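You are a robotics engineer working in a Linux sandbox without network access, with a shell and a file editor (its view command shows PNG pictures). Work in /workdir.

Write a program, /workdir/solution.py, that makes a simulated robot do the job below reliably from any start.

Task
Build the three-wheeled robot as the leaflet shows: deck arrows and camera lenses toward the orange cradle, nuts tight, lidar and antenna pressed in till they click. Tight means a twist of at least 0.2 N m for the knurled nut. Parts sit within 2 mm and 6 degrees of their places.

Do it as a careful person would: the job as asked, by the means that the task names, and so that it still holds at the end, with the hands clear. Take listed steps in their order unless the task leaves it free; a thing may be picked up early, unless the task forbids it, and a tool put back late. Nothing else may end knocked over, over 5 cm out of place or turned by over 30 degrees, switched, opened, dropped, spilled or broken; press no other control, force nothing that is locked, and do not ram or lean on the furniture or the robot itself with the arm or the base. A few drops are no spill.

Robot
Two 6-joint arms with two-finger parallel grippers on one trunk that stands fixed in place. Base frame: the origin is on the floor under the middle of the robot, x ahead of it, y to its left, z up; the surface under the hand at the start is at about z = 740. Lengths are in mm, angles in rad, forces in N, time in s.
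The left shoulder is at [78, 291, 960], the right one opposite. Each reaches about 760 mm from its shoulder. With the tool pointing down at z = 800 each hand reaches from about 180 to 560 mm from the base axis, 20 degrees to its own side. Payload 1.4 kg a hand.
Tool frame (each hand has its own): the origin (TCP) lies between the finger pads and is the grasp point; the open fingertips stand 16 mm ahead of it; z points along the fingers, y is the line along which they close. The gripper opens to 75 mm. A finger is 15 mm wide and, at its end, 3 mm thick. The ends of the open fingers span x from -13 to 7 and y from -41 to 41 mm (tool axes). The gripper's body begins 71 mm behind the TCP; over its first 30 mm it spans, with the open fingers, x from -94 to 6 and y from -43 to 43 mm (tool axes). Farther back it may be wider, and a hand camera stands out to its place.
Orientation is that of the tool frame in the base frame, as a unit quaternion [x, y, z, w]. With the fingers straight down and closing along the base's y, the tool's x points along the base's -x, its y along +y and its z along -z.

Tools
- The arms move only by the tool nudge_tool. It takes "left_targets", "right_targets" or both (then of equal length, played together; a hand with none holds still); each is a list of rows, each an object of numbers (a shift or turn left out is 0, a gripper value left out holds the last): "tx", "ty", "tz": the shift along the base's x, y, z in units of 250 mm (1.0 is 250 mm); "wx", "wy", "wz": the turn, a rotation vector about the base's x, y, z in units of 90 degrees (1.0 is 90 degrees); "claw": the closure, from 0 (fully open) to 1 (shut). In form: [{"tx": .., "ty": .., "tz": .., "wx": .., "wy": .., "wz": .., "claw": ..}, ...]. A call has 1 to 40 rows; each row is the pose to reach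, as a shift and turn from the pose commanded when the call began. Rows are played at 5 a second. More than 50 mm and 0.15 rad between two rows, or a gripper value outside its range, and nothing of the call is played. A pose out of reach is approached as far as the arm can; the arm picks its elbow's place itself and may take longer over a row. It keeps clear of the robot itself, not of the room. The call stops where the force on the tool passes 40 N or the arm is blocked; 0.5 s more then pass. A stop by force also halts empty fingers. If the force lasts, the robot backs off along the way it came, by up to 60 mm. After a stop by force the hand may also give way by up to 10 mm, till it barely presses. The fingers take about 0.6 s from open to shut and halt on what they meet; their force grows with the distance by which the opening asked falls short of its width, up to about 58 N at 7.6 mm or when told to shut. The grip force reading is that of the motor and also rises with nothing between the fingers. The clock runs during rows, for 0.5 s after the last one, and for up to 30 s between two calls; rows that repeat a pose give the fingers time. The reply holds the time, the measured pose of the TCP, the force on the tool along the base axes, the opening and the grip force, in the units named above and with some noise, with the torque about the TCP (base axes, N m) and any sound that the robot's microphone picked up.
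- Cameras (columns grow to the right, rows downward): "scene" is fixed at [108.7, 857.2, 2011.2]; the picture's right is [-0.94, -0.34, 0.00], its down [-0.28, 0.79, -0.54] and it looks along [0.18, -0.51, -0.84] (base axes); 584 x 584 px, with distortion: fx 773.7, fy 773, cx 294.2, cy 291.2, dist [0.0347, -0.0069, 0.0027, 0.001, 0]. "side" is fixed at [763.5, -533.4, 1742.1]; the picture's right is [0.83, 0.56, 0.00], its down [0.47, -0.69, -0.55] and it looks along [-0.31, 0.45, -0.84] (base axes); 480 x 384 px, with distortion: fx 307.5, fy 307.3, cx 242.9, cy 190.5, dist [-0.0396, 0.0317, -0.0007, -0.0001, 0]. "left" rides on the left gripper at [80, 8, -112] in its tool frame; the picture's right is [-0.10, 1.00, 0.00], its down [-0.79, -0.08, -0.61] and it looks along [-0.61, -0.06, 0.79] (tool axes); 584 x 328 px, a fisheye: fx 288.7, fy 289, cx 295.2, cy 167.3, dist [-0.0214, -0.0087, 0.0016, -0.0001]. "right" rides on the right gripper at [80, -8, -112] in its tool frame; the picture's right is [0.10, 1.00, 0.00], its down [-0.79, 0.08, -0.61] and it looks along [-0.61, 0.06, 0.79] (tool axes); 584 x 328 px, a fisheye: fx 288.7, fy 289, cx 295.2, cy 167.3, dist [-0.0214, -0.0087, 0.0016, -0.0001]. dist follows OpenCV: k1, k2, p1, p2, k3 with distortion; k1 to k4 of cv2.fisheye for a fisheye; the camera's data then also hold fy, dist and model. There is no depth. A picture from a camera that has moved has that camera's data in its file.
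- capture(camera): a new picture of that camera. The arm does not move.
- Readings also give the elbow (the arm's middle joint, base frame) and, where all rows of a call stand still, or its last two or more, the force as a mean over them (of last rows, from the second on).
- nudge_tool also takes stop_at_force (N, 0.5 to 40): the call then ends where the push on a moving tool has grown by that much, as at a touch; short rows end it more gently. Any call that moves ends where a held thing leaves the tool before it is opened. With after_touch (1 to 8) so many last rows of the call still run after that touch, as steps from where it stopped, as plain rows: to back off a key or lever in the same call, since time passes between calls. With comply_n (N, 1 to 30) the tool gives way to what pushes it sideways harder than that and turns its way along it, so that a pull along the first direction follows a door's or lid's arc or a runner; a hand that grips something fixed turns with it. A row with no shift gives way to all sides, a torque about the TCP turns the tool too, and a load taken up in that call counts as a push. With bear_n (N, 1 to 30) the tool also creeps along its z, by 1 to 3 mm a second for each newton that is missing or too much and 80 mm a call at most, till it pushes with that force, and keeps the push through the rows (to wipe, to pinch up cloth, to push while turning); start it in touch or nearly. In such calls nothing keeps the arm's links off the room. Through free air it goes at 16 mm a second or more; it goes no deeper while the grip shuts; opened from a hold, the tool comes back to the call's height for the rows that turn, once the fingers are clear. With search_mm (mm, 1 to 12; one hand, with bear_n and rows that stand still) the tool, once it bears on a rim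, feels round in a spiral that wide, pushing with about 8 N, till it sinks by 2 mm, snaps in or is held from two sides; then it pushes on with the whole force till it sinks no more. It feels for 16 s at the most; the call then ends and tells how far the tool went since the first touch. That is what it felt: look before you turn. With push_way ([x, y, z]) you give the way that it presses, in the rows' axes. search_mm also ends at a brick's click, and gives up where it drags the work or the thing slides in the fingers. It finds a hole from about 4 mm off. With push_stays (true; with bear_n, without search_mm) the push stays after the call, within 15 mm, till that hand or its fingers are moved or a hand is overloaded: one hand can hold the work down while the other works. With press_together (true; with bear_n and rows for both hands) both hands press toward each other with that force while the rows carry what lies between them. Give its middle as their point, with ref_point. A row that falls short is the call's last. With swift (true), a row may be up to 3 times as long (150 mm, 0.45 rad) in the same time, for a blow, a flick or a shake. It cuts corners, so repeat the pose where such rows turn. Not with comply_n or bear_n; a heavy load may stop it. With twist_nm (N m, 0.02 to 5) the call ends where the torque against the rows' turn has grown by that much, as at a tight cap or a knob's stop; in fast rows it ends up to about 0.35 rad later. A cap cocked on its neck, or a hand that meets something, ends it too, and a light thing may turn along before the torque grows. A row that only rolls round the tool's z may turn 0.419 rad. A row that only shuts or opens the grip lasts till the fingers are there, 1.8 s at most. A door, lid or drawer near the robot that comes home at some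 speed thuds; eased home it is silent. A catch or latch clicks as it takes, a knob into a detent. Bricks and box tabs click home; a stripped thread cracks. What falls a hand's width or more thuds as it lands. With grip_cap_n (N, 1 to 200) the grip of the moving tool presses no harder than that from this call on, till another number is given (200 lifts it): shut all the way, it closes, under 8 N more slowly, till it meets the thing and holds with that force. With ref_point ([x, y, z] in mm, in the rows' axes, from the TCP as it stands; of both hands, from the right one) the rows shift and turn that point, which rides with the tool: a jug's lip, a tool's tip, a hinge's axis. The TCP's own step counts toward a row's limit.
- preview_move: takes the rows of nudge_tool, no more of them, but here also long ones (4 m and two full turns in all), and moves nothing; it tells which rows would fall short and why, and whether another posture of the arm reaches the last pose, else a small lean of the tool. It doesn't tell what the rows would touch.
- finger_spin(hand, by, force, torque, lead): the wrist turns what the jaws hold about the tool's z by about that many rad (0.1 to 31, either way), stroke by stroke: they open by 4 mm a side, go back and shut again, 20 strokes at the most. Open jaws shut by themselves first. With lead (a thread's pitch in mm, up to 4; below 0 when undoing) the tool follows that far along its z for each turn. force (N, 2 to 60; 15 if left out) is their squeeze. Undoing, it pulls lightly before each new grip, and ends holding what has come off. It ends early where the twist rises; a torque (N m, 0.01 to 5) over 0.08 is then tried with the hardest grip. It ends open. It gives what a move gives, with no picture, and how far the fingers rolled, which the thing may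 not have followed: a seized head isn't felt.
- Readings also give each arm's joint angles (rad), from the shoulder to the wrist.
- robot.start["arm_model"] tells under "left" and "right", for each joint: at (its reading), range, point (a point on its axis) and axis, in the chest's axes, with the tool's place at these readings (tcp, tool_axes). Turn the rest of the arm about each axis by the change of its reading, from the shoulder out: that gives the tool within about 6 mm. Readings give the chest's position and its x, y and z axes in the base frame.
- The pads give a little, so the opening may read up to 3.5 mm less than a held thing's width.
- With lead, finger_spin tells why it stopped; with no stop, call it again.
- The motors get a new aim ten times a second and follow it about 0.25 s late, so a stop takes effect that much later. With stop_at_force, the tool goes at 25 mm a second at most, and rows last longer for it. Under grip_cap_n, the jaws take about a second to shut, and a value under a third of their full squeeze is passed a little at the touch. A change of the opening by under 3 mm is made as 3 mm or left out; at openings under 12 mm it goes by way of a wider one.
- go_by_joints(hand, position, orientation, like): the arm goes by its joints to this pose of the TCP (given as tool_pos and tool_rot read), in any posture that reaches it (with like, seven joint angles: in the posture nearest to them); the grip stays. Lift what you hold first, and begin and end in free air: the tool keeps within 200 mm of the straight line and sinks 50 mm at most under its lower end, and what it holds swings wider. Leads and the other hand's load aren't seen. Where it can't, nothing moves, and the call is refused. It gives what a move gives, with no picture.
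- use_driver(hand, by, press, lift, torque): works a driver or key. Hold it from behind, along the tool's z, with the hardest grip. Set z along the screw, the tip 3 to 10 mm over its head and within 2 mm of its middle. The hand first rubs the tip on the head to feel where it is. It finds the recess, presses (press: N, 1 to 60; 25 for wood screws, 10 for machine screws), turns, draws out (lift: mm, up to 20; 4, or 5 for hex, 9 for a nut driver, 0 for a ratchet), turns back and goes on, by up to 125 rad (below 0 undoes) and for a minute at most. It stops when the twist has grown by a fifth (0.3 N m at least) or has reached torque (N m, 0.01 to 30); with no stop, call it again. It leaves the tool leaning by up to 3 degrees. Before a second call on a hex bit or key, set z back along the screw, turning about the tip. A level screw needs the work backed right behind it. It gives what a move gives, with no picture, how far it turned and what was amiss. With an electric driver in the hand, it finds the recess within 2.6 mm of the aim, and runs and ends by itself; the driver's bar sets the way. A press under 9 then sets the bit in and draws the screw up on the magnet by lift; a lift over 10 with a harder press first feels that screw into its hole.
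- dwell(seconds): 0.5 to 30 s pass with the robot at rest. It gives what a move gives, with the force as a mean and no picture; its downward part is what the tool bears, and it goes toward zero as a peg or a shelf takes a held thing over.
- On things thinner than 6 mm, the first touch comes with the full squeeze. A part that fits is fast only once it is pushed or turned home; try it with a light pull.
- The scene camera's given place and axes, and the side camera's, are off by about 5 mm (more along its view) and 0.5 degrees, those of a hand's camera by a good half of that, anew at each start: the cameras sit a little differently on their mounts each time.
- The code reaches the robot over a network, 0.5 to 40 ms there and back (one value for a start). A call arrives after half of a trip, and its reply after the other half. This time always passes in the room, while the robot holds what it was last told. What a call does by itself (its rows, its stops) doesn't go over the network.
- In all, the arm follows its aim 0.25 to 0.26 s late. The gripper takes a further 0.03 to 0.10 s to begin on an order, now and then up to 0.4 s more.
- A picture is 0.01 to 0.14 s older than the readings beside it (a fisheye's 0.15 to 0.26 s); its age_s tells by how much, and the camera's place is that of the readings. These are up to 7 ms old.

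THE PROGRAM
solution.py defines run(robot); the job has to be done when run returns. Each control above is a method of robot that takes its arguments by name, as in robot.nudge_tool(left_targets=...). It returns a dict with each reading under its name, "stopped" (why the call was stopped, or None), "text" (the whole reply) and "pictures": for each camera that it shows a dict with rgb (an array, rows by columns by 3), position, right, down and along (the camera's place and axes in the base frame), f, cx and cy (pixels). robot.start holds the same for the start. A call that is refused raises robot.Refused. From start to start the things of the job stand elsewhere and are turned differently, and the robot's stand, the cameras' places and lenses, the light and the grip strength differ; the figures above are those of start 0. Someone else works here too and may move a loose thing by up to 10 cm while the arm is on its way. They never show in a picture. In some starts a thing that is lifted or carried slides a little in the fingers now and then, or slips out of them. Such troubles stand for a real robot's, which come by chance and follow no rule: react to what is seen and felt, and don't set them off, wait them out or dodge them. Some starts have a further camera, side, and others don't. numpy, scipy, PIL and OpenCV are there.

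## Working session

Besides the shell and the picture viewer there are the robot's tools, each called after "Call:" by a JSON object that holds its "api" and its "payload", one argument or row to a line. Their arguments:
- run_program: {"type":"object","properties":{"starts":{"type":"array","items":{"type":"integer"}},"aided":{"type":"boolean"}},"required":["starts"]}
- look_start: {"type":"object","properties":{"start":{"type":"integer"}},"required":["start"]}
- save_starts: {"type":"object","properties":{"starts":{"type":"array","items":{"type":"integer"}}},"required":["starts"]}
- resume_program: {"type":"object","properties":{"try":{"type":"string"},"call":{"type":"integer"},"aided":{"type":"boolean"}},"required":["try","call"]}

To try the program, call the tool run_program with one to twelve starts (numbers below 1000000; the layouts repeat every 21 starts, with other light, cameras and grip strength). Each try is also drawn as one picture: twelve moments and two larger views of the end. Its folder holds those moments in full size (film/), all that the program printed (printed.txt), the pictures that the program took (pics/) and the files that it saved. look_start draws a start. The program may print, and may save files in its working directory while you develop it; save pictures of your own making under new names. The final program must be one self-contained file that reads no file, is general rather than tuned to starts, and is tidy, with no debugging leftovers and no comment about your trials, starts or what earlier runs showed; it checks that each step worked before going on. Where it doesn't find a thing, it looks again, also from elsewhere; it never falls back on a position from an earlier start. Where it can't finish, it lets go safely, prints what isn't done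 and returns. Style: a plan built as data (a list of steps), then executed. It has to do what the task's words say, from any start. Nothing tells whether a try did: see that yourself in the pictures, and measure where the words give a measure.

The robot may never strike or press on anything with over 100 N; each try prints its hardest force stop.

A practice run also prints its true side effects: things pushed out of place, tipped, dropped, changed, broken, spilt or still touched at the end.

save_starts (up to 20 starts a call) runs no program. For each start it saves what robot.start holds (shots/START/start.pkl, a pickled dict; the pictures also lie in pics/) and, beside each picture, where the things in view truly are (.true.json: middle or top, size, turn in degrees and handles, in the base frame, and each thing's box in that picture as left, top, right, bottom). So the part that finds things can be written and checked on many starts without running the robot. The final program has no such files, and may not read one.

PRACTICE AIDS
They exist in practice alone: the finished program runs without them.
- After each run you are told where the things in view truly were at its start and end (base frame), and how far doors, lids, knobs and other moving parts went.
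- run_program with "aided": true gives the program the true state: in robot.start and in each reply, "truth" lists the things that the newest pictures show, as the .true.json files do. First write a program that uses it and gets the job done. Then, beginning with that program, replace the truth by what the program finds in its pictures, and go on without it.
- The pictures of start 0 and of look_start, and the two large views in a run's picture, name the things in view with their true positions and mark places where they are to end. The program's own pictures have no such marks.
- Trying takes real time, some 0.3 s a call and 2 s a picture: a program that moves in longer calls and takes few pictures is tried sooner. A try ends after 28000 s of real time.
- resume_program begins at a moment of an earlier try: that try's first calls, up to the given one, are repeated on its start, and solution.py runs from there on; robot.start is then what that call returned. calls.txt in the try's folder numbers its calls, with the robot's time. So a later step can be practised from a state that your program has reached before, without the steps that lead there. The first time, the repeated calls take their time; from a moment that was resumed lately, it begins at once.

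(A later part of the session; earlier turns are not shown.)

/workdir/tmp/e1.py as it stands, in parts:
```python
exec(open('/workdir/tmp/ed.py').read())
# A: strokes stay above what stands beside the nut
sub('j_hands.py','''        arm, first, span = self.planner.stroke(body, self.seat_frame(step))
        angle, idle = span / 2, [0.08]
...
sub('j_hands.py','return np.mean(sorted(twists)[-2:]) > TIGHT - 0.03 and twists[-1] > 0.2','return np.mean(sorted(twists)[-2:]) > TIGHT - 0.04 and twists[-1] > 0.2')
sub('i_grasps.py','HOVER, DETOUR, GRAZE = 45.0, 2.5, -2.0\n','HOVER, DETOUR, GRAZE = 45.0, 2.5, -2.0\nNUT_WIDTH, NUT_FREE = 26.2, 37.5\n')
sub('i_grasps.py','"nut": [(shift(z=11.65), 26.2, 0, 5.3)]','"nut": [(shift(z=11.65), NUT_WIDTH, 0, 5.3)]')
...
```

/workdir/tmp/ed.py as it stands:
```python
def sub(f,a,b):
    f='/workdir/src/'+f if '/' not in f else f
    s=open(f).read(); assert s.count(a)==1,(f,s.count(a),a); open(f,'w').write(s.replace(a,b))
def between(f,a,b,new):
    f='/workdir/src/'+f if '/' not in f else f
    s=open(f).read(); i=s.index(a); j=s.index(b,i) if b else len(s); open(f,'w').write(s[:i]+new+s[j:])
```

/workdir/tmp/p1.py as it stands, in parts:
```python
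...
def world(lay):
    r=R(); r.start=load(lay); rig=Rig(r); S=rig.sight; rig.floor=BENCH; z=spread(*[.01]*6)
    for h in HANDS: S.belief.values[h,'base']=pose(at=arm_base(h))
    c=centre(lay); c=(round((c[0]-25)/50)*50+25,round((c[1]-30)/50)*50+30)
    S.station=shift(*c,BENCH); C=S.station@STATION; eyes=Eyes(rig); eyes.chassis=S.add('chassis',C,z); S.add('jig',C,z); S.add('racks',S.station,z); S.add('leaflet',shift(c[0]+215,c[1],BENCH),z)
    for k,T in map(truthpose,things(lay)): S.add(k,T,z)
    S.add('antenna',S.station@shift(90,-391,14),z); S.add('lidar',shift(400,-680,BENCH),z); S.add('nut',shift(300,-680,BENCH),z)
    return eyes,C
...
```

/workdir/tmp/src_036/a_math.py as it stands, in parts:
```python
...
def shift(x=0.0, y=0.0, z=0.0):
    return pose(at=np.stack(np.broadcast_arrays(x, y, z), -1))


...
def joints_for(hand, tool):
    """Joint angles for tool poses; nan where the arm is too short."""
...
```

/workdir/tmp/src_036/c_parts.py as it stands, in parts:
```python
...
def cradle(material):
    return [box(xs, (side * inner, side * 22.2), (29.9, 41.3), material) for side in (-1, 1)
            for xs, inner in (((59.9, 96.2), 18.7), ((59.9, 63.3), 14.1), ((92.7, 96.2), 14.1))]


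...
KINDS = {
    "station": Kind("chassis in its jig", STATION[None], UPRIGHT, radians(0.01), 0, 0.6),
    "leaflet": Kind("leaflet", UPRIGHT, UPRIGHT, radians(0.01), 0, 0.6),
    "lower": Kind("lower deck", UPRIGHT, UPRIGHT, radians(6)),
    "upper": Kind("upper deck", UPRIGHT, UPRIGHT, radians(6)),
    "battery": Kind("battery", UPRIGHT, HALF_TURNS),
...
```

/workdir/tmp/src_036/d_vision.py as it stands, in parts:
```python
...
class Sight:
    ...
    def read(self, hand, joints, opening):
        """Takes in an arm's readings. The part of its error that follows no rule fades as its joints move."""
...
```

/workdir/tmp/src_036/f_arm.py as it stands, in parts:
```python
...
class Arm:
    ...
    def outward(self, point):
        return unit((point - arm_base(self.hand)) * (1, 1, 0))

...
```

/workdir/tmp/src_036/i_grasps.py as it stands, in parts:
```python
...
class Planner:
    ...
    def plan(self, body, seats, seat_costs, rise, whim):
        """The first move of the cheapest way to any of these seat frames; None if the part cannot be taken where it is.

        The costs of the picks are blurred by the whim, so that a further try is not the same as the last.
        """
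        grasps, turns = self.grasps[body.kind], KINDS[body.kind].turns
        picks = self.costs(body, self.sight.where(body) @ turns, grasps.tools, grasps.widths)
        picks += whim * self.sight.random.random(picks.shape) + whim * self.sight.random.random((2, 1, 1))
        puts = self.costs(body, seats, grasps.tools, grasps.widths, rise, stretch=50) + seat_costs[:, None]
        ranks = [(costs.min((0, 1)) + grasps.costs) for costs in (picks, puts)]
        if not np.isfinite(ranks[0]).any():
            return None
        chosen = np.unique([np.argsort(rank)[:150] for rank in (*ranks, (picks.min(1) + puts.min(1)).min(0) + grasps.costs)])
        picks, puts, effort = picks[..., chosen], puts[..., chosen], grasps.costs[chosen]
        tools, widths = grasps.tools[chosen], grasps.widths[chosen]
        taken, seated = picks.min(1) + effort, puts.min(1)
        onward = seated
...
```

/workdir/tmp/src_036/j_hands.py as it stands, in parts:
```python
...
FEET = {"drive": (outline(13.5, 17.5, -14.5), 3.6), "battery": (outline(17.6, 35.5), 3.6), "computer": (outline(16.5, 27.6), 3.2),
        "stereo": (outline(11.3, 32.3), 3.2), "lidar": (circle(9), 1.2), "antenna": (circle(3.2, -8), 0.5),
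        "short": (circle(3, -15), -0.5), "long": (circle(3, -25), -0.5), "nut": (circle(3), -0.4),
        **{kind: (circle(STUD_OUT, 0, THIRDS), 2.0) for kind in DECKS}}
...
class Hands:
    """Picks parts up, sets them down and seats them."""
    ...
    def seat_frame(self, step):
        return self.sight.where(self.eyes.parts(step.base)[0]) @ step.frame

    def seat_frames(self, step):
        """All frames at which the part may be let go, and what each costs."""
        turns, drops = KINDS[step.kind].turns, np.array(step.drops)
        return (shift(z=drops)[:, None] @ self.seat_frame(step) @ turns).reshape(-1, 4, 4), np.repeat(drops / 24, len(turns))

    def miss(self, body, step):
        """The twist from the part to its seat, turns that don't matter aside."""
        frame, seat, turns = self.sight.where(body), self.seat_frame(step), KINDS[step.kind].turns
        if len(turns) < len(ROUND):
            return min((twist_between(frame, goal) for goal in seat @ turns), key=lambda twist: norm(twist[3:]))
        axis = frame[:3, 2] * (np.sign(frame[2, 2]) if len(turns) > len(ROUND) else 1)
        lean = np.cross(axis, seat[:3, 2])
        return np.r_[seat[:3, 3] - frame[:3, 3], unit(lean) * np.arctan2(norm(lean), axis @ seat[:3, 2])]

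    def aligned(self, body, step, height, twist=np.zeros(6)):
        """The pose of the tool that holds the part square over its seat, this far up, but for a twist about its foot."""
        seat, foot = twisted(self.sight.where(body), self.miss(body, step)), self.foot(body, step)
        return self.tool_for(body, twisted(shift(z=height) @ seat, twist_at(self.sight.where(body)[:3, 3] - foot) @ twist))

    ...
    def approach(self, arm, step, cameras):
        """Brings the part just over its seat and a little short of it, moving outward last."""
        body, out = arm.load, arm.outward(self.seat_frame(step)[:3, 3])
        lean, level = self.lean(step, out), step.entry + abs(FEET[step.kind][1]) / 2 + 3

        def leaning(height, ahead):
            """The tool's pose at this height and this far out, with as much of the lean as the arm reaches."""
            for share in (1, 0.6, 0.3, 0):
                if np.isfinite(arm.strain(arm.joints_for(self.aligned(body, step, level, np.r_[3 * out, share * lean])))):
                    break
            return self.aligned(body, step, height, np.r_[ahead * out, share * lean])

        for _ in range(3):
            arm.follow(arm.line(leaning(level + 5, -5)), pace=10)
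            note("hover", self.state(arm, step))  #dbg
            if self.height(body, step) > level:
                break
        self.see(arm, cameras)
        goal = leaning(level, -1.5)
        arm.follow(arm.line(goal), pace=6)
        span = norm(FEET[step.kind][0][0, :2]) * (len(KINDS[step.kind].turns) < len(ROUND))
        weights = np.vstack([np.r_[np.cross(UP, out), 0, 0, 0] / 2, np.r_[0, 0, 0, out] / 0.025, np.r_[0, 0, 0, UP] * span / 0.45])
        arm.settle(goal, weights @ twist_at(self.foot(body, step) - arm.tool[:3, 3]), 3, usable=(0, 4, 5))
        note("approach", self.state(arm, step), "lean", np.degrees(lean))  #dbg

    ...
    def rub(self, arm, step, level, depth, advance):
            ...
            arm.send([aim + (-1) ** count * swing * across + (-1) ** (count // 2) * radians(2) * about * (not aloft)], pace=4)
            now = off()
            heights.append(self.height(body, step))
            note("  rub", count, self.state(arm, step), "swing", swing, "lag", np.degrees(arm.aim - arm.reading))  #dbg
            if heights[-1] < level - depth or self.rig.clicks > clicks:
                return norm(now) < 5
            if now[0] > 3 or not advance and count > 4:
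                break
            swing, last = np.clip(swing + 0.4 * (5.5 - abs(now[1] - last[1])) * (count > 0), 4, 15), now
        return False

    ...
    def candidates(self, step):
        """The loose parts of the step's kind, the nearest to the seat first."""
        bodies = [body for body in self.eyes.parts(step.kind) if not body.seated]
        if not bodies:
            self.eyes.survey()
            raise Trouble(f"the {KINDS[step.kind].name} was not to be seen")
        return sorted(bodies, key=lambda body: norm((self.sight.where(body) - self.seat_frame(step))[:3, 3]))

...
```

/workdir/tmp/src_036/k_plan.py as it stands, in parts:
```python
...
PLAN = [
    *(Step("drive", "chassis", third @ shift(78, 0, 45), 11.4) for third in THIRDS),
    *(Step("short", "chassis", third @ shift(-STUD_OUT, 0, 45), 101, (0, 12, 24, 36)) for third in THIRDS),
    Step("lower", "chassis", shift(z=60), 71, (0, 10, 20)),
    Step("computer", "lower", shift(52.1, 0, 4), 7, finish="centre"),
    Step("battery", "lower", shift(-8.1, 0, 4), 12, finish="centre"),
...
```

```bash
cd /workdir && cat > tmp/e2.py <<'EOF'
exec(open('/workdir/tmp/ed.py').read())
sub('i_grasps.py','stretch=50) + seat_costs[:, None]','stretch=50) + seat_costs[..., None]')
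between('j_hands.py','    def seat_frames(self, step):','    def miss(self','''    def wheel_way(self, step):
        """The way to a drive unit's wheel, which hangs lower than its foot and has to pass outside the cradle."""
        return self.seat_frame(step)[:3, 0] * (step.kind == "drive")

    def seat_frames(self, step):
        """All frames at which the part may be let go, and what each costs for each arm, which feels its way in outward."""
        seat, turns, drops = self.seat_frame(step), KINDS[step.kind].turns, np.array(step.drops)
        against = [[20 * max(arm.outward(seat[:3, 3]) @ self.wheel_way(step) - 0.55, 0)] for arm in self.rig.arms.values()]
        return (shift(z=drops)[:, None] @ seat @ turns).reshape(-1, 4, 4), np.repeat(drops / 24, len(turns)) + against

''')
sub('j_hands.py','''        lean, level = self.lean(step, out), step.entry + abs(FEET[step.kind][1]) / 2 + 3
''','''        wheel = self.wheel_way(step)
        lean, level = self.lean(step, out - 3 * wheel), step.entry + abs(FEET[step.kind][1]) / 2 + 3
''')
sub('j_hands.py','''            return self.aligned(body, step, height, np.r_[ahead * out, share * lean])
''','''            return self.aligned(body, step, height, np.r_[ahead * out + wheel * max(2 - ahead * out @ wheel, 0), share * lean])
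''')
sub('j_hands.py','goal = leaning(level, -1.5)','goal = leaning(level, -2.5)')
sub('j_hands.py','leaning(level + 5, -5)','leaning(level + 5, -6)')
sub('j_hands.py','(count > 0), 4, 15), now','(count > 0), 4, 12), now')
EOF
python tmp/e2.py && cat > tmp/p5.py <<'EOF'
exec(open('/workdir/tmp/p1.py').read().split("if __name__")[0])
H=None
for lay in map(int,sys.argv[1:]):
    eyes,C=world(lay); rig=eyes.rig; S=rig.sight
    if H is None: H=Hands(eyes)
    H.eyes,H.rig,H.sight=eyes,rig,S; P=H.planner; P.rig,P.sight=rig,S; out=[]
    for step in PLAN[:3]:
        body=H.candidates(step)[0]; s=''
        for hop in range(5):
            m=P.plan(body,*H.seat_frames(step),step.entry+14,0)
            s+=m.arm.hand[0].upper(); S.belief.values[body]=m.target
            if m.final: s+=f'{m.cost:.0f} a{np.degrees(np.arccos(m.arm.outward(m.target[:3,3])@H.wheel_way(step))):.0f} w{m.width:.0f} {np.degrees(m.arm.joints_for(m.target@m.grasp))[1:5].round()}'; break
        out.append(s); S.belief.values[body]=H.seat_frame(step); body.seated=True
    print(lay,C[:2,3],' | '.join(out),flush=True)
EOF
(OMP_NUM_THREADS=1 timeout 560 python tmp/p5.py 0 1 2 3 4 5 6 7 8 9 10 > tmp/o1.txt 2>&1 & OMP_NUM_THREADS=1 timeout 560 python tmp/p5.py 11 12 13 14 15 16 17 18 19 20 > tmp/o2.txt 2>&1; wait; cat tmp/o1.txt tmp/o2.txt | sed 's/  */ /g')
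```

```text
0 [425. -20.] L1 a132 w35 [50. 73. 56. 0.] | LR1 a88 w35 [50. 75. 56. 0.] | L1 a92 w35 [54. 66. 60. -0.]
1 [525. 30.] L1 a145 w35 [48. 76. 44. -9.] | LR4 a88 w51 [60. 60. 41. 21.] | L5 a82 w51 [58. 62. 48. 26.]
2 [525. -20.] L1 a140 w35 [ 45. 84. 28. -20.] | LR4 a83 w51 [57. 67. 38. 3.] | L4 a87 w51 [ 59. 62. 40. -13.]
3 [475. 30.] R1 a136 w35 [40. 93. 26. 22.] | LR3 a90 w51 [57. 62. 50. 14.] | L3 a84 w35 [60. 55. 66. 7.]
4 [475. -70.] L1 a132 w35 [ 47. 81. 33. -23.] | RR1 a80 w35 [54. 66. 60. 0.] | L5 a94 w51 [55. 69. 41. 31.]
5 [525. -20.] L1 a140 w35 [ 45. 84. 28. -20.] | LR4 a83 w51 [55. 70. 35. 11.] | L6 a87 w51 [56. 70. 35. 35.]
6 [475. 30.] L1 a141 w35 [52. 70. 58. 0.] | LR3 a90 w51 [59. 61. 52. 30.] | L2 a84 w35 [60. 56. 64. -0.]
7 [ 525. -120.] R1 a155 w35 [38. 93. 35. 6.] | RR2 a73 w35 [61. 57. 60. 15.] | LL6 a95 w51 [62. 67. 17. 19.]
8 [475. 30.] L1 a141 w35 [52. 70. 58. 0.] | LR3 a90 w51 [59. 61. 52. 30.] | L3 a84 w35 [ 59. 55. 64. -15.]
9 [575. 30.] L1 a148 w35 [ 46. 82. 26. -17.] | LR7 a85 w51 [63. 57. 32. 11.] | L6 a80 w51 [57. 68. 26. -8.]
10 [525. 80.] LL1 a150 w35 [49. 75. 49. -4.] | L9 a30 w51 [60. 66. 14. 23.] | LL3 a77 w51 [ 56. 67. 42. -27.]
11 [425. -20.] L1 a132 w35 [45. 82. 47. -5.] | LR1 a88 w35 [50. 73. 56. 0.] | L1 a92 w35 [55. 64. 61. -0.]
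12 [375. 30.] RR1 a126 w35 [44. 84. 51. -0.] | R4 a97 w51 [44. 89. 47. 38.] | L1 a90 w35 [40. 93. 48. -0.]
13 [525. 80.] L1 a150 w35 [49. 75. 49. -4.] | LR6 a92 w51 [ 60. 63. 34. -33.] | L5 a77 w51 [57. 67. 39. 7.]
14 [425. -20.] L1 a132 w35 [50. 73. 56. 0.] | LR1 a88 w35 [50. 75. 56. 0.] | L1 a92 w35 [55. 64. 61. -0.]
15 [525. 80.] LL1 a150 w35 [49. 75. 49. -4.] | LR6 a92 w51 [ 60. 63. 34. -33.] | L4 a77 w51 [ 59. 59. 48. -12.]
16 [425. -20.] L1 a132 w35 [50. 73. 56. 0.] | LR1 a88 w35 [50. 75. 56. 0.] | L1 a92 w35 [54. 66. 60. -0.]
17 [425. 80.] L1 a143 w35 [37. 97. 46. 0.] | LR3 a98 w51 [54. 70. 49. 16.] | L1 a81 w35 [43. 87. 50. -0.]
18 [475. -70.] R1 a146 w35 [ 31. 108. 24. 13.] | LR1 a80 w35 [54. 66. 60. 0.] | LL4 a94 w51 [54. 72. 36. -7.]
19 [425. 80.] L1 a143 w35 [37. 97. 46. 0.] | LR4 a98 w51 [ 63. 61. 59. -53.] | L1 a81 w35 [43. 87. 50. -0.]
20 [575. 30.] R1 a143 w35 [51. 77. 23. 24.] | LR8 a85 w51 [ 62. 62. 28. -38.] | L6 a80 w51 [60. 62. 29. 0.]
```

```bash
cd /workdir; wc -l src/*.py; cat src/j_hands.py
```

```text
   153 src/a_math.py
   135 src/b_shapes.py
   176 src/c_parts.py
   500 src/d_vision.py
   223 src/e_search.py
   258 src/f_arm.py
   149 src/g_space.py
   168 src/h_eyes.py
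   225 src/i_grasps.py
   555 src/j_hands.py
    36 src/k_plan.py
  2578 total
# ---------------------------------------------------------------- handling

DECKS = ("lower", "upper")
WEIGHTS = {"drive": 1.4, "battery": 1.2, "lower": 0.9, "upper": 0.8, "lidar": 0.8, "computer": 0.5, "stereo": 0.5, "nut": 0.4}
LEAD, TIGHT, BIT = 1 / (2 * np.pi), 0.29, radians(18)
FORCES = (5, 11, 17, 23, 28, 32, 35)
SNUG, LOOSE = spread(0.8, 0.8, 0.6, 1.2, 1.2, 1.5), spread(1.5, 1.5, 4, 3, 3, 3)
SLIDES = spread(0.5, 0.1, 0.5, 0.3, 1.2, 0.3), spread(2.5, 0.3, 2.5, 1.5, 5, 1.5), spread(7, 1, 7, 3, 18, 3)


def outline(half_x, half_y, z=0):
    return np.array([(x, y, z) for x in (-half_x, half_x) for y in (-half_y, half_y)])


def circle(radius, z=0, turns=ROUND):
    return carry(turns, [(-radius, 0, z)])[:, 0]


# The points with which a part meets its seat, and how much lower than the last the first of them is held on the way in.
# A part that goes over a stud leans the other way.
FEET = {"drive": (outline(13.5, 17.5, -14.5), 3.6), "battery": (outline(17.6, 35.5), 3.6), "computer": (outline(16.5, 27.6), 3.2),
        "stereo": (outline(11.3, 32.3), 3.2), "lidar": (circle(9), 1.2), "antenna": (circle(3.2, -8), 0.5),
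        "short": (circle(3, -15), -0.5), "long": (circle(3, -25), -0.5), "nut": (circle(3), -0.4),
        **{kind: (circle(STUD_OUT, 0, THIRDS), 2.0) for kind in DECKS}}


@dataclass
class Step:
    """One part and its seat: a frame on the base part, and how far above it the part begins to engage."""
    kind: str
    base: str
    frame: np.ndarray
    entry: float
    drops: tuple = (0,)
    finish: str = "rest"
    catch: float = 3.8


def right(miss):
    """Whether a part that is this far from its seat counts as sitting in it."""
    return norm(miss[:2]) < 1.7 and miss[2] > -1.7 and norm(miss[3:]) < radians(4.5)


class Hands:
    """Picks parts up, sets them down and seats them."""

    def __init__(self, eyes):
        self.eyes, self.rig, self.sight, self.planner = eyes, eyes.rig, eyes.sight, Planner(eyes.rig)

    def tool_for(self, body, frame):
        """The pose of the tool that puts the part that it holds at this frame."""
        return frame @ inverse(self.sight.belief.values[body])

    def spare(self, arm, body, tool, width, most):
        """The opening that leaves the fingers as much room beside the part as beside all else."""
        openings = np.minimum(width + 2 * np.arange(3.5, most + 0.1, 0.5), OPEN)
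        postures, space = arm.joints_for(np.array([backed(tool, height) for height in (0, 12, 25)])), Space(arm, skip=[body])
        room = [min(space.gaps(arm.balls(postures, opening, loaded=False), floor=1).min() + 1.5, (opening - width) / 2)
                for opening in openings]
        return openings[np.argmax(room)]

    def overlap(self, body, tool):
        """How far the fingertips reach down beside the part."""
        skin = carry(self.sight.where(body), body.shape.skin)
        tips = carry(tool, [(-5, 0, 15), (7, 0, 15)])
        return skin[norm((skin - tips[0])[:, :2], axis=1) < 30, 2].max(initial=0) - tips[:, 2].min()

    def reach(self, arm, body, grasp, width):
        """Brings the open fingers down beside the part; tells whether it stayed where it was meanwhile."""
        def goal():
            return self.sight.where(body) @ grasp

        opening = self.spare(arm, body, goal(), width, 8)
        travel(arm, arm.joints_for(backed(goal(), HOVER)), opening)
        if not self.eyes.check(self.eyes.shoot(arm.hand), body):
            return False
        spare = (opening - width) / 2
        weights = np.diag(1 / np.array([2, min(2, spare / 3), 3, 0.04, 0.06, 0.04])) @ twist_axes(goal()).T
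        above = np.clip(self.overlap(body, goal()) + 6, 10, HOVER - 8)
        arm.follow(arm.line(backed(goal(), above)), pace=20)
        if not self.eyes.check(self.eyes.shoot(arm.hand), body):
            return False
        arm.settle(backed(goal(), above), weights, 4)
        arm.follow(arm.line(goal(), 5), pace=10, touching=True)
        note("pick miss", twist_between(arm.tool, goal()) @ twist_axes(goal()) * np.repeat([1, 57.3], 3), "above", above, "opening", opening)  #dbg
        arm.settle(goal(), np.diag(1 / np.array([2.5, 2.5, 2.2, 0.05, 0.07, 0.05])) @ twist_axes(goal()).T, 3, touching=True)
        if norm(twist_between(arm.tool, goal())[:3]) > 5.5:
            raise Trouble(f"the fingers do not get down beside the {body.name}")
        return True

    def pick(self, body, move):
        """Grips the part; tells whether it stayed where it was till then."""
        arm = move.arm
        if not self.reach(arm, body, move.grasp, move.width):
            return False
        arm.relax()
        arm.grip(0)
        note("gripped", arm.opening, move.width, self.rig.reply[arm.hand + "_gripper_force"])  #dbg
        if not max(SHUT, move.width - 4.5) < arm.opening < move.width + 2.5:
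            raise Trouble(f"the fingers do not hold the {body.name} as meant")
        self.sight.attach(body, arm.hand, move.grasp)
        arm.friction.weigh(WEIGHTS.get(body.kind, 0.2))
        return True

    def let_go(self, arm, rise, cov):
        body = arm.load
        opening = self.spare(arm, body, arm.tool, arm.opening, 5)
        arm.relax()
        self.sight.release(body, cov)
        arm.friction.weigh(0)
        arm.grip(opening)
        arm.rise(max(rise, self.overlap(body, arm.tool) + 8))

    def set_down(self, arm, frame):
        body = arm.load
        travel(arm, arm.joints_for(shift(z=HOVER) @ self.tool_for(body, frame)))
        self.see(arm, [arm.hand])
        arm.follow(arm.line(shift(z=6) @ self.tool_for(body, frame)), pace=20)
        arm.follow(arm.line(shift(z=-4) @ self.tool_for(body, frame), 4), pace=5, touching=True)
        note("set down", twist_between(self.sight.where(body), frame) * np.repeat([1, 57.3], 3))  #dbg
        self.let_go(arm, HOVER, spread(2, 2, 2, 3, 3, 3))
        self.eyes.check(self.eyes.shoot(arm.hand), body)

    def drag(self, body, whim):
        """Draws a part that no grasp reaches nearer over the bench, and finds it again."""
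        if not (haul := self.planner.haul(body, whim)):
            self.eyes.relocate([body])
            raise Trouble(f"no hand gets hold of the {body.name}")
        arm, pinch, width, way = haul
        if self.reach(arm, body, pinch, width):
            opening = arm.opening
            arm.relax()
            arm.grip(0)
            note("pinched", arm.opening, width)  #dbg
            if arm.opening > SHUT:
                arm.follow(arm.line(pose(at=way) @ arm.tool), pace=15, touching=True)
                self.sight.nudge([body], way * (1, 1, 0), np.zeros((6, 6)))
                arm.relax()
            arm.grip(opening)
            arm.rise(HOVER)
            self.eyes.relocate([body])

    # ---- seating

    def seat_frame(self, step):
        return self.sight.where(self.eyes.parts(step.base)[0]) @ step.frame

    def wheel_way(self, step):
        """The way to a drive unit's wheel, which hangs lower than its foot and has to pass outside the cradle."""
        return self.seat_frame(step)[:3, 0] * (step.kind == "drive")

    def seat_frames(self, step):
        """All frames at which the part may be let go, and what each costs for each arm, which feels its way in outward."""
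        seat, turns, drops = self.seat_frame(step), KINDS[step.kind].turns, np.array(step.drops)
        against = [[20 * max(arm.outward(seat[:3, 3]) @ self.wheel_way(step) - 0.55, 0)] for arm in self.rig.arms.values()]
        return (shift(z=drops)[:, None] @ seat @ turns).reshape(-1, 4, 4), np.repeat(drops / 24, len(turns)) + against

    def miss(self, body, step):
        """The twist from the part to its seat, turns that don't matter aside."""
        frame, seat, turns = self.sight.where(body), self.seat_frame(step), KINDS[step.kind].turns
        if len(turns) < len(ROUND):
            return min((twist_between(frame, goal) for goal in seat @ turns), key=lambda twist: norm(twist[3:]))
        axis = frame[:3, 2] * (np.sign(frame[2, 2]) if len(turns) > len(ROUND) else 1)
        lean = np.cross(axis, seat[:3, 2])
        return np.r_[seat[:3, 3] - frame[:3, 3], unit(lean) * np.arctan2(norm(lean), axis @ seat[:3, 2])]

    def aligned(self, body, step, height, twist=np.zeros(6)):
        """The pose of the tool that holds the part square over its seat, this far up, but for a twist about its foot."""
        seat, foot = twisted(self.sight.where(body), self.miss(body, step)), self.foot(body, step)
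        return self.tool_for(body, twisted(shift(z=height) @ seat, twist_at(self.sight.where(body)[:3, 3] - foot) @ twist))

    def foot(self, body, step):
        return self.sight.where(body)[:3, 3] + UP * FEET[step.kind][0][0, 2]

    def height(self, body, step):
        return -self.miss(body, step)[2]

    def engaged(self, body, step):
        """Whether the part is in its seat or on its stud, if not all the way down."""
        miss = self.miss(body, step)
        return norm(miss[:2]) < 4 and -4 < -miss[2] < step.entry - 2 and norm(miss[3:]) < radians(10)

    def lean(self, step, way):
        """The turn that dips the part's leading corner, so that it finds the seat first and stops at its far wall."""
        feet, dip = FEET[step.kind]
        feet = (feet * (1, 1, 0)) @ self.seat_frame(step)[:3, :3].T
        slope = np.linalg.pinv(feet)[:, (feet @ way).argmax()]
        return np.cross(UP, slope) * dip / np.ptp(feet @ slope)

    def watch(self, arm, step, way):
        """Brings the other hand's camera to where it sees the seat from another side; gives the cameras to look with."""
        other, target = self.rig.other(arm), carry(self.seat_frame(step), (0, 0, step.entry + SHAPES[step.kind].corners[:, 2].min()))
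        view = self.sight.where(self.eyes.album[-1])[:3, 2] * (1, 1, 0)
        try:
            space = Space.beside(other, way)
            other.follow(Space.beside(other).route(space.viewpoint(target, 190, 330, 32, unlike=[unit(view)])))
            return arm.hand, other.hand
        except Trouble:
            return arm.hand,

    def see(self, arm, cameras):
        """Measures the part that the hand holds with these cameras; it has slid only if that fits clearly better."""
        if arm.opening < SHUT:
            raise Trouble(f"the {arm.load.name} has slipped out of the fingers")
        sight, body, pictures, trials = self.sight, arm.load, [self.eyes.shoot(camera) for camera in cameras], []
        prior = sight.belief
        for doubt, order in itertools.product(SLIDES, itertools.permutations(pictures)):
            sight.belief = prior.copy()
            sight.loosen_grip(body, doubt)
            shares = [sight.fit(picture, body, 0.42) for picture in order]
            slid = norm(carry(sight.belief.values[body] - prior.values[body], body.shape.corners), axis=1).mean()
            found = np.mean([max(share, 0.3) ** 3 for share in shares if share is not None] or [1]) ** (1 / 3)
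            trials.append((found - min(slid / 60, 0.25), sight.belief))
            note("  see", shares, slid, trials[-1][0])  #dbg
            if trials[-1][0] > 0.78 + 0.08 * (len(cameras) == 1):
                break
        sight.belief = max(trials, key=lambda trial: trial[0])[1]

    def approach(self, arm, step, cameras):
        """Brings the part just over its seat and a little short of it, moving outward last."""
        body, out = arm.load, arm.outward(self.seat_frame(step)[:3, 3])
        wheel = self.wheel_way(step)
        lean, level = self.lean(step, out - 3 * wheel), step.entry + abs(FEET[step.kind][1]) / 2 + 3

        def leaning(height, ahead):
            """The tool's pose at this height and this far out, with as much of the lean as the arm reaches."""
            for share in (1, 0.6, 0.3, 0):
                if np.isfinite(arm.strain(arm.joints_for(self.aligned(body, step, level, np.r_[3 * out, share * lean])))):
                    break
            return self.aligned(body, step, height, np.r_[ahead * out + wheel * max(2 - ahead * out @ wheel, 0), share * lean])

        for _ in range(3):
            arm.follow(arm.line(leaning(level + 5, -6)), pace=10)
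            note("hover", self.state(arm, step))  #dbg
            if self.height(body, step) > level:
                break
        self.see(arm, cameras)
        goal = leaning(level, -2.5)
        arm.follow(arm.line(goal), pace=6)
        span = norm(FEET[step.kind][0][0, :2]) * (len(KINDS[step.kind].turns) < len(ROUND))
        weights = np.vstack([np.r_[np.cross(UP, out), 0, 0, 0] / 2, np.r_[0, 0, 0, out] / 0.025, np.r_[0, 0, 0, UP] * span / 0.45])
        arm.settle(goal, weights @ twist_at(self.foot(body, step) - arm.tool[:3, 3]), 3, usable=(0, 4, 5))
        note("approach", self.state(arm, step), "lean", np.degrees(lean))  #dbg

    def state(self, arm, step):  #dbg
        m, out = self.miss(arm.load, step), arm.outward(self.seat_frame(step)[:3, 3])  #dbg
        m = -twist_at(self.foot(arm.load, step) - self.sight.where(arm.load)[:3, 3]) @ m  #dbg
        return np.r_[m[:3] @ out, m[:3] @ np.cross(UP, out), m[2] - step.entry, np.degrees(m[3:])]  #dbg

    def rub(self, arm, step, level, depth, advance):
        """Rubs the part from side to side under a light push, and outward, till it sinks this deep under the level it rides on."""
        body, foot = arm.load, self.foot(arm.load, step)
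        out, slopes = arm.outward(foot), arm.jacobian(foot)
        side = np.cross(UP, out)
        ways = np.array([np.r_[out, 0, 0, 0], np.r_[side, 0, 0, 0], np.r_[UP, 0, 0, 0], np.r_[0, 0, 0, UP]]) @ slopes
        outward, across, about = np.zeros((3, 6))
        outward[1:3], across[0] = np.linalg.solve(ways[[0, 2], 1:3], (1, 0)), 1 / ways[1, 0]
        about[[0, 5]] = np.linalg.solve(ways[[1, 3]][:, [0, 5]], (0, 1)) * (step.kind in DECKS)

        def off():
            miss = twist_at(self.foot(body, step) - self.sight.where(body)[:3, 3]) @ self.miss(body, step)
            return -miss[:3] @ out, -miss[:3] @ side

        press, clicks = arm.friction.lag(arm.joints, 1)[1] + radians(0.45), self.rig.clicks
        aim = arm.reading + arm.friction.lag(arm.joints, np.array([0, 0, -0.8 * bool(advance), 0, 0, 0]))
        aim += slopes[2] * -2 / 1000 / STIFFNESS - off()[1] * across
        swing, last, heights = 7, off(), [self.height(body, step)]
        for count in range(24):
            aloft = bool(advance) and heights[-1] > level + 0.5
            if aloft and count > 3 and heights[-3] - heights[-1] < 0.5:
                level, aloft, press = heights[-1], False, press - radians(0.24)
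            press += radians(0.12) * (aloft and count > 0)
            fall = np.clip(heights[-1] - level - 0.5, 0, 6) if aloft else 1.5 * (heights[-1] < step.entry - 1.8)
< truncated lines 287-293 >
...ghts[-1] < level - depth or self.rig.clicks > clicks:
                return norm(now) < 5
            if now[0] > 3 or not advance and count > 4:
                break
            swing, last = np.clip(swing + 0.4 * (5.5 - abs(now[1] - last[1])) * (count > 0), 4, 12), now
        return False

    def insert(self, arm, step, move):
        """Carries the part over its seat and gets it started there; gives the cameras that see this."""
        body, drop = arm.load, (move.target - self.seat_frame(step))[2, 3]
        way = arm.joints_for(shift(z=np.linspace(step.entry + 14 - drop, 0, 4)) @ self.tool_for(body, move.target))
        if not np.isfinite(way).all():
            raise Trouble(f"the {body.name} is not held so that it reaches its seat")
        travel(arm, way[0])
        self.see(arm, [arm.hand])
        cameras = self.watch(arm, step, way[1:])
        for attempt in range(4):
            self.approach(arm, step, cameras)
            caught = self.rub(arm, step, step.entry, step.catch, 0.6)
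            self.eyes.jostle(0.3, 0.5)
            if caught:
                return cameras
            self.see(arm, cameras); note("missed", self.state(arm, step))  #dbg
            arm.follow(arm.line(shift(z=step.entry + 8 - self.height(body, step)) @ arm.tool), pace=8, touching=True)
            self.see(arm, cameras)
        raise Trouble(f"the {body.name} does not go into its seat")

    def lower(self, arm, step, height, cameras):
        """Straightens the part and slides it down its seat to this height."""
        body = arm.load
        for attempt in range(3):
            if attempt:
                self.see(arm, cameras)
            arm.follow(arm.line(self.aligned(body, step, height - 4), 6), pace=8, touching=True)
            note("down", self.state(arm, step), self.height(body, step), "to", height)  #dbg
            if self.height(body, step) < height + 2.5 or self.rub(arm, step, height + 2.5, 0, 0):
                return

    def centre(self, arm, step, cameras, clicks):
        """Takes the part off the walls of its pocket, in which it has some play, and presses it home if it sits tight."""
        body = arm.load
        self.see(arm, cameras)
        note("centre", self.miss(body, step) * np.repeat([1, 57.3], 3))  #dbg
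        high = self.height(body, step) > 1.2
        if norm(self.miss(body, step)[:2]) > 1.1:
            weights = np.diag(1 / np.array([1.2, 1.2, 2.5, 0.04, 0.04, 0.04])) @ twist_at(self.foot(body, step) - arm.tool[:3, 3])
            arm.settle(self.aligned(body, step, 1.8), weights, 6, touching=True)
            note("centred", self.miss(body, step) * np.repeat([1, 57.3], 3))  #dbg
        for forces in (FORCES[:2], FORCES[1:4], FORCES[2:6]):
            if high:
                self.press(arm, self.foot(body, step), clicks, forces)
                cameras = [arm.hand]
                self.see(arm, cameras)
                high = self.height(body, step) > 1.5
                note("pressed", self.miss(body, step) * np.repeat([1, 57.3], 3))  #dbg
        return cameras

    def press(self, arm, point, clicks, forces=FORCES):
        """Pushes straight down at this point, harder and harder, till there have been more than so many clicks."""
        park(self.rig.other(arm))
        push = arm.give(point)
        start = arm.reading + arm.friction.lag(arm.joints, np.sign(push) * (abs(push) > 2e-4))
        for force in forces:
            if self.rig.clicks == clicks:
                arm.send([start + push * force] * 2, pace=20)
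                note("press", force, arm.tool[:3, 3], "F", self.rig.reply[arm.hand + "_force"], self.rig.reply[arm.hand + "_ft_torque"], "lag", np.degrees(arm.aim - arm.reading), self.rig.clicks - clicks)  #dbg
        arm.send([start], pace=35)

    def push(self, arm, body, clicks):
        """Presses on the part's top with the tips of the shut fingers."""
        arm.grip(0)
        top = carry(self.sight.where(body), (0, 0, body.shape.corners[:, 2].max()))
        tool = pose(arm.tool[:3, :3], top) @ shift(-1, 0, -15)
        arm.follow(arm.line(shift(z=8) @ tool), pace=15)
        arm.follow(arm.line(shift(z=-4) @ tool, 4), pace=6, touching=True)
        self.press(arm, top, clicks)
        arm.rise(HOVER)

    def screw(self, body, step):
        """Turns the nut down stroke by stroke with a light grip, near the end bit by bit, and tightens it once it bears."""
        arm, first, span, lowest = self.planner.stroke(body, self.seat_frame(step))
        angle, idle = span / 2, [0.08]

        def tools(angles):
            foot = self.sight.where(body)[:3, 3] + UP * max(lowest - self.height(body, step), 0)
            return pose(at=foot) @ turn("z", -np.array(angles)) @ first

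        def swing(end, opening):
            """Turns the hand round the nut to this angle; gives the twist that is felt there."""
            nonlocal angle
            angles, angle = np.linspace(angle, end, int(abs(end - angle) / BIT + 1.8)), end
            arm.swing(arm.joints_for(tools(angles)), opening)
            note("  swing", np.degrees(end), "h", self.height(body, step), "M", self.rig.reply[arm.hand + "_ft_torque"], arm.opening, self.rig.reply[arm.hand + "_gripper_force"], "lag", np.degrees(arm.aim - arm.reading), "off", twist_between(tools(end), arm.tool)[:3] @ (turn("z", -end) @ pose(np.c_[np.cross(first[:3, 1], UP), first[:3, 1], UP]))[:3, :3])  #dbg
            if norm(twist_between(tools(end), arm.tool)[:3]) > 11:
                raise Trouble(f"the fingers catch on something beside the {body.name}")
            return self.rig.reply[arm.hand + "_ft_torque"][2]

        def probe(opening):
            """The twist after one short stroke. The soft arm and pads limit it, so that it cannot strip the thread."""
            swing((span - BIT) / 2, NUT_FREE)
            arm.grip(opening)
            return swing((span + BIT) / 2, opening)

        def tighten():
            """Tells whether the nut withstands the twist asked for, twice running, under a firmer and firmer grip."""
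            empty, twists = probe(NUT_FREE), [0]
            for squeeze in (4.5, 6, 8, 8, 8, 8):
                twists.append(probe(NUT_WIDTH - squeeze) - empty)
                note("tighten", twists[-1])  #dbg
                if min(twists[-2:]) > TIGHT or twists[-1] < 0.1:
                    break
            arm.relax()
            arm.grip(NUT_FREE)
            return np.mean(sorted(twists)[-2:]) > TIGHT - 0.04 and twists[-1] > 0.2

        park(self.rig.other(arm))
        note("stroke", arm.hand, np.degrees(span), "lowest", lowest, "lean", np.degrees(np.arccos(-first[2, 2])), (inverse(first) @ (0, 0, 11.65, 1))[:3], np.degrees(arm.joints_for(tools([0, span]))).round().tolist())  #dbg
        if not self.reach(arm, body, inverse(self.sight.where(body)) @ tools(angle), NUT_WIDTH):
            raise Trouble(f"the {body.name} is not on its stud")
        bears = self.height(body, step) < 0.7
        for count in range(int(8.5 / LEAD / span) + 4):
            if bears and tighten():
                break
            swing(0, NUT_FREE)
            if count % 3 == 2:
                self.eyes.jostle(0.2, 0.4)
                self.sight.fit(self.eyes.shoot(arm.hand), body, 0.4)
                note("height", self.height(body, step))  #dbg
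            bears = False
            while angle < span - 0.1 and not bears:
                height = self.height(body, step)
                turned = min(max((height - 0.6) / LEAD, 2 * BIT), span - angle)
                twist = swing(angle + turned, NUT_WIDTH - 2.4)
                self.sight.nudge([body], -0.9 * LEAD * turned * UP, spread(0.01, 0.01, 0.1, 0.01, 0.01, 0.01))
                idle += [twist] * int(height > 1)
                bears = twist > np.median(idle) + 0.1 + 0.06 * (height > 2)
            bears |= self.height(body, step) < -0.9
        else:
            raise Trouble(f"the {body.name} does not get tight")
        arm.rise(HOVER)
        self.eyes.jostle(0.7, 1.5)
        self.verify(body, step, [arm.hand])

    def verify(self, body, step, cameras, height=0):
        """Checks by eye, if need be from more sides, that the part sits in its seat or this far up on it."""
        sight, eyes = self.sight, self.eyes
        seat = inverse(self.seat_frame(step)) @ shift(z=height) @ twisted(sight.where(body), self.miss(body, step))
        pictures, body.seated = [eyes.shoot(camera) for camera in cameras], False

        def trial(prior, doubt):
            """The belief, the share of edges found and the miss, when the part may be this far from its place."""
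            sight.belief = prior.copy()
            sight.tie(body, eyes.parts(step.base)[0], self.seat_frame(step) @ seat, doubt)
            areas = np.array([sight.presence(picture, body)[1] for picture in pictures])
            shares = [(sight.fit(pictures[k], body, 0.3), areas[k] ** 0.5) for k in np.argsort(-areas) if areas[k] > 170]
            shares, weights = np.array([found for found in shares if found[0] is not None] or [(0, 1)]).T
            return sight.belief, np.average(shares, weights=weights), self.miss(body, step) + np.r_[height * UP, 0, 0, 0]

        for looks in range(3):
            if looks:
                target, views = carry(self.seat_frame(step), body.shape.middle), [sight.where(old)[:3, 2] for old in pictures]
                pictures.append(eyes.look(eyes.nearest_arm(target), target, 170, 300, 40, unlike=unit(np.array(views) * (1, 1, 0))))
            prior = sight.belief
            (snug, share, miss), (loose, best, far) = (trial(prior, doubt) for doubt in (SNUG, (1 + looks) ** 2 * LOOSE))
            note("verify", share, miss * np.repeat([1, 57.3], 3), best, far * np.repeat([1, 57.3], 3))  #dbg
            if share > 0.42 and right(miss) and (share > best - 0.08 or right(far)):
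                sight.belief, body.seated = snug, not height
                return
            sight.belief = prior
        sight.belief = loose
        if best < 0.4:
            eyes.relocate([body])
        raise Trouble(f"the {body.name} does not sit right")

    # ---- whole steps

    def candidates(self, step):
        """The loose parts of the step's kind, the nearest to the seat first."""
        bodies = [body for body in self.eyes.parts(step.kind) if not body.seated]
        if not bodies:
            self.eyes.survey()
            raise Trouble(f"the {KINDS[step.kind].name} was not to be seen")
        return sorted(bodies, key=lambda body: norm((self.sight.where(body) - self.seat_frame(step))[:3, 3]))

    def advance(self, step, clicks, whim):
        """Makes the next move toward the step's end; tells whether that is reached."""
        self.eyes.keep(0)
        self.eyes.hints = {step.kind: shift(z=np.arange(0, step.entry + 3, 3)) @ self.seat_frame(step)}
        bodies = self.candidates(step)
        body, engaged = bodies[0], self.engaged(bodies[0], step)
        if step.kind == "stereo" and body not in self.eyes.faced:
            self.eyes.face(body)
            return False
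        if engaged and step.finish == "screw":
            self.screw(body, step)
            return True
        if engaged and right(self.miss(body, step)) and (step.finish in ("rest", "centre") or self.rig.clicks > clicks):
            self.verify(body, step, [])
            return True
        for body in bodies[:1] if engaged else bodies:
            if move := self.planner.plan(body, *self.seat_frames(step), step.entry + 14, whim):
                break
        else:
            self.drag(body, whim)
            return False
        note("move", move.arm.hand, move.width, move.final, move.target[:3, 3], np.degrees(move.arm.joints_for(self.sight.where(body) @ move.grasp)), np.degrees(move.arm.joints_for(move.target @ move.grasp)))  #dbg
        arm, cameras, drop = move.arm, [move.arm.hand], (move.target - self.seat_frame(step))[2, 3]
        if not self.pick(body, move):
            return False
        if not engaged:
            arm.rise(HOVER, pace=15)
            self.see(arm, [arm.hand])
            if not move.final:
                self.set_down(arm, move.target)
                return False
            cameras = self.insert(arm, step, move)
        if step.finish != "screw":
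            self.lower(arm, step, drop, cameras)
        if step.finish == "centre":
            cameras = self.centre(arm, step, cameras, clicks)
        if step.finish == "press":
            self.press(arm, self.foot(body, step), clicks)
        self.let_go(arm, max(step.entry + 12 - drop, 30), np.zeros((6, 6)))
        if step.finish == "push" and self.rig.clicks == clicks:
            self.push(arm, body, clicks)
        if step.finish in ("press", "push"):
            if self.rig.clicks == clicks:
                raise Trouble(f"the {body.name} does not click")
            cameras = [arm.hand]
        self.verify(body, step, cameras, drop * (step.finish == "screw"))
        if step.finish == "screw":
            self.screw(body, step)
        return True

    def recover(self, step):
        """Leaves both hands empty and in free air, and every part's place known."""
        for arm in sorted(self.rig.arms.values(), key=lambda arm: bool(arm.load)):
            body = arm.load
            arm.reset()
            if body:
                arm.grip(0)
            if body and arm.opening > SHUT and self.engaged(body, step):
                self.let_go(arm, step.entry + 12, spread(1, 1, 3, 2, 2, 2))
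            elif body and arm.opening > SHUT:
                if Space(arm).clearance(arm.joints[None])[0] < 20:
                    arm.rise(HOVER, pace=15)
                self.see(arm, [arm.hand])
                self.set_down(arm, self.planner.spot_for(arm))
            elif body:
                self.sight.release(body, spread(3, 3, 3, 5, 5, 5))
                arm.friction.weigh(0)
                arm.rise(HOVER)
                self.eyes.relocate([body])
            else:
                if Space(arm).clearance(arm.joints[None])[0] < 12:
                    arm.grip(min(arm.opening + 8, OPEN))
                    arm.rise(HOVER)
                with suppress(Trouble):
                    park(arm)

    def place(self, step):
        """Takes a part of the step's kind to its seat, if need be in several moves and after mishaps."""
        clicks, mishaps, sound = self.rig.clicks, 0, True
        for _ in range(16):
            try:
                if not sound:
                    self.recover(step)
                sound = True
                if self.advance(step, clicks, min(mishaps, 3)):
                    return
            except (Trouble, self.rig.robot.Refused) as trouble:
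                print(f"Trying again: {trouble}.")
                note("TROUBLE", trouble)  #dbg
                mishaps, sound = mishaps + 1, False
                if mishaps > globals().get("MAX_MISHAPS", 99): break  #dbg
        raise Trouble(f"the {KINDS[step.kind].name} could not be fitted")
```

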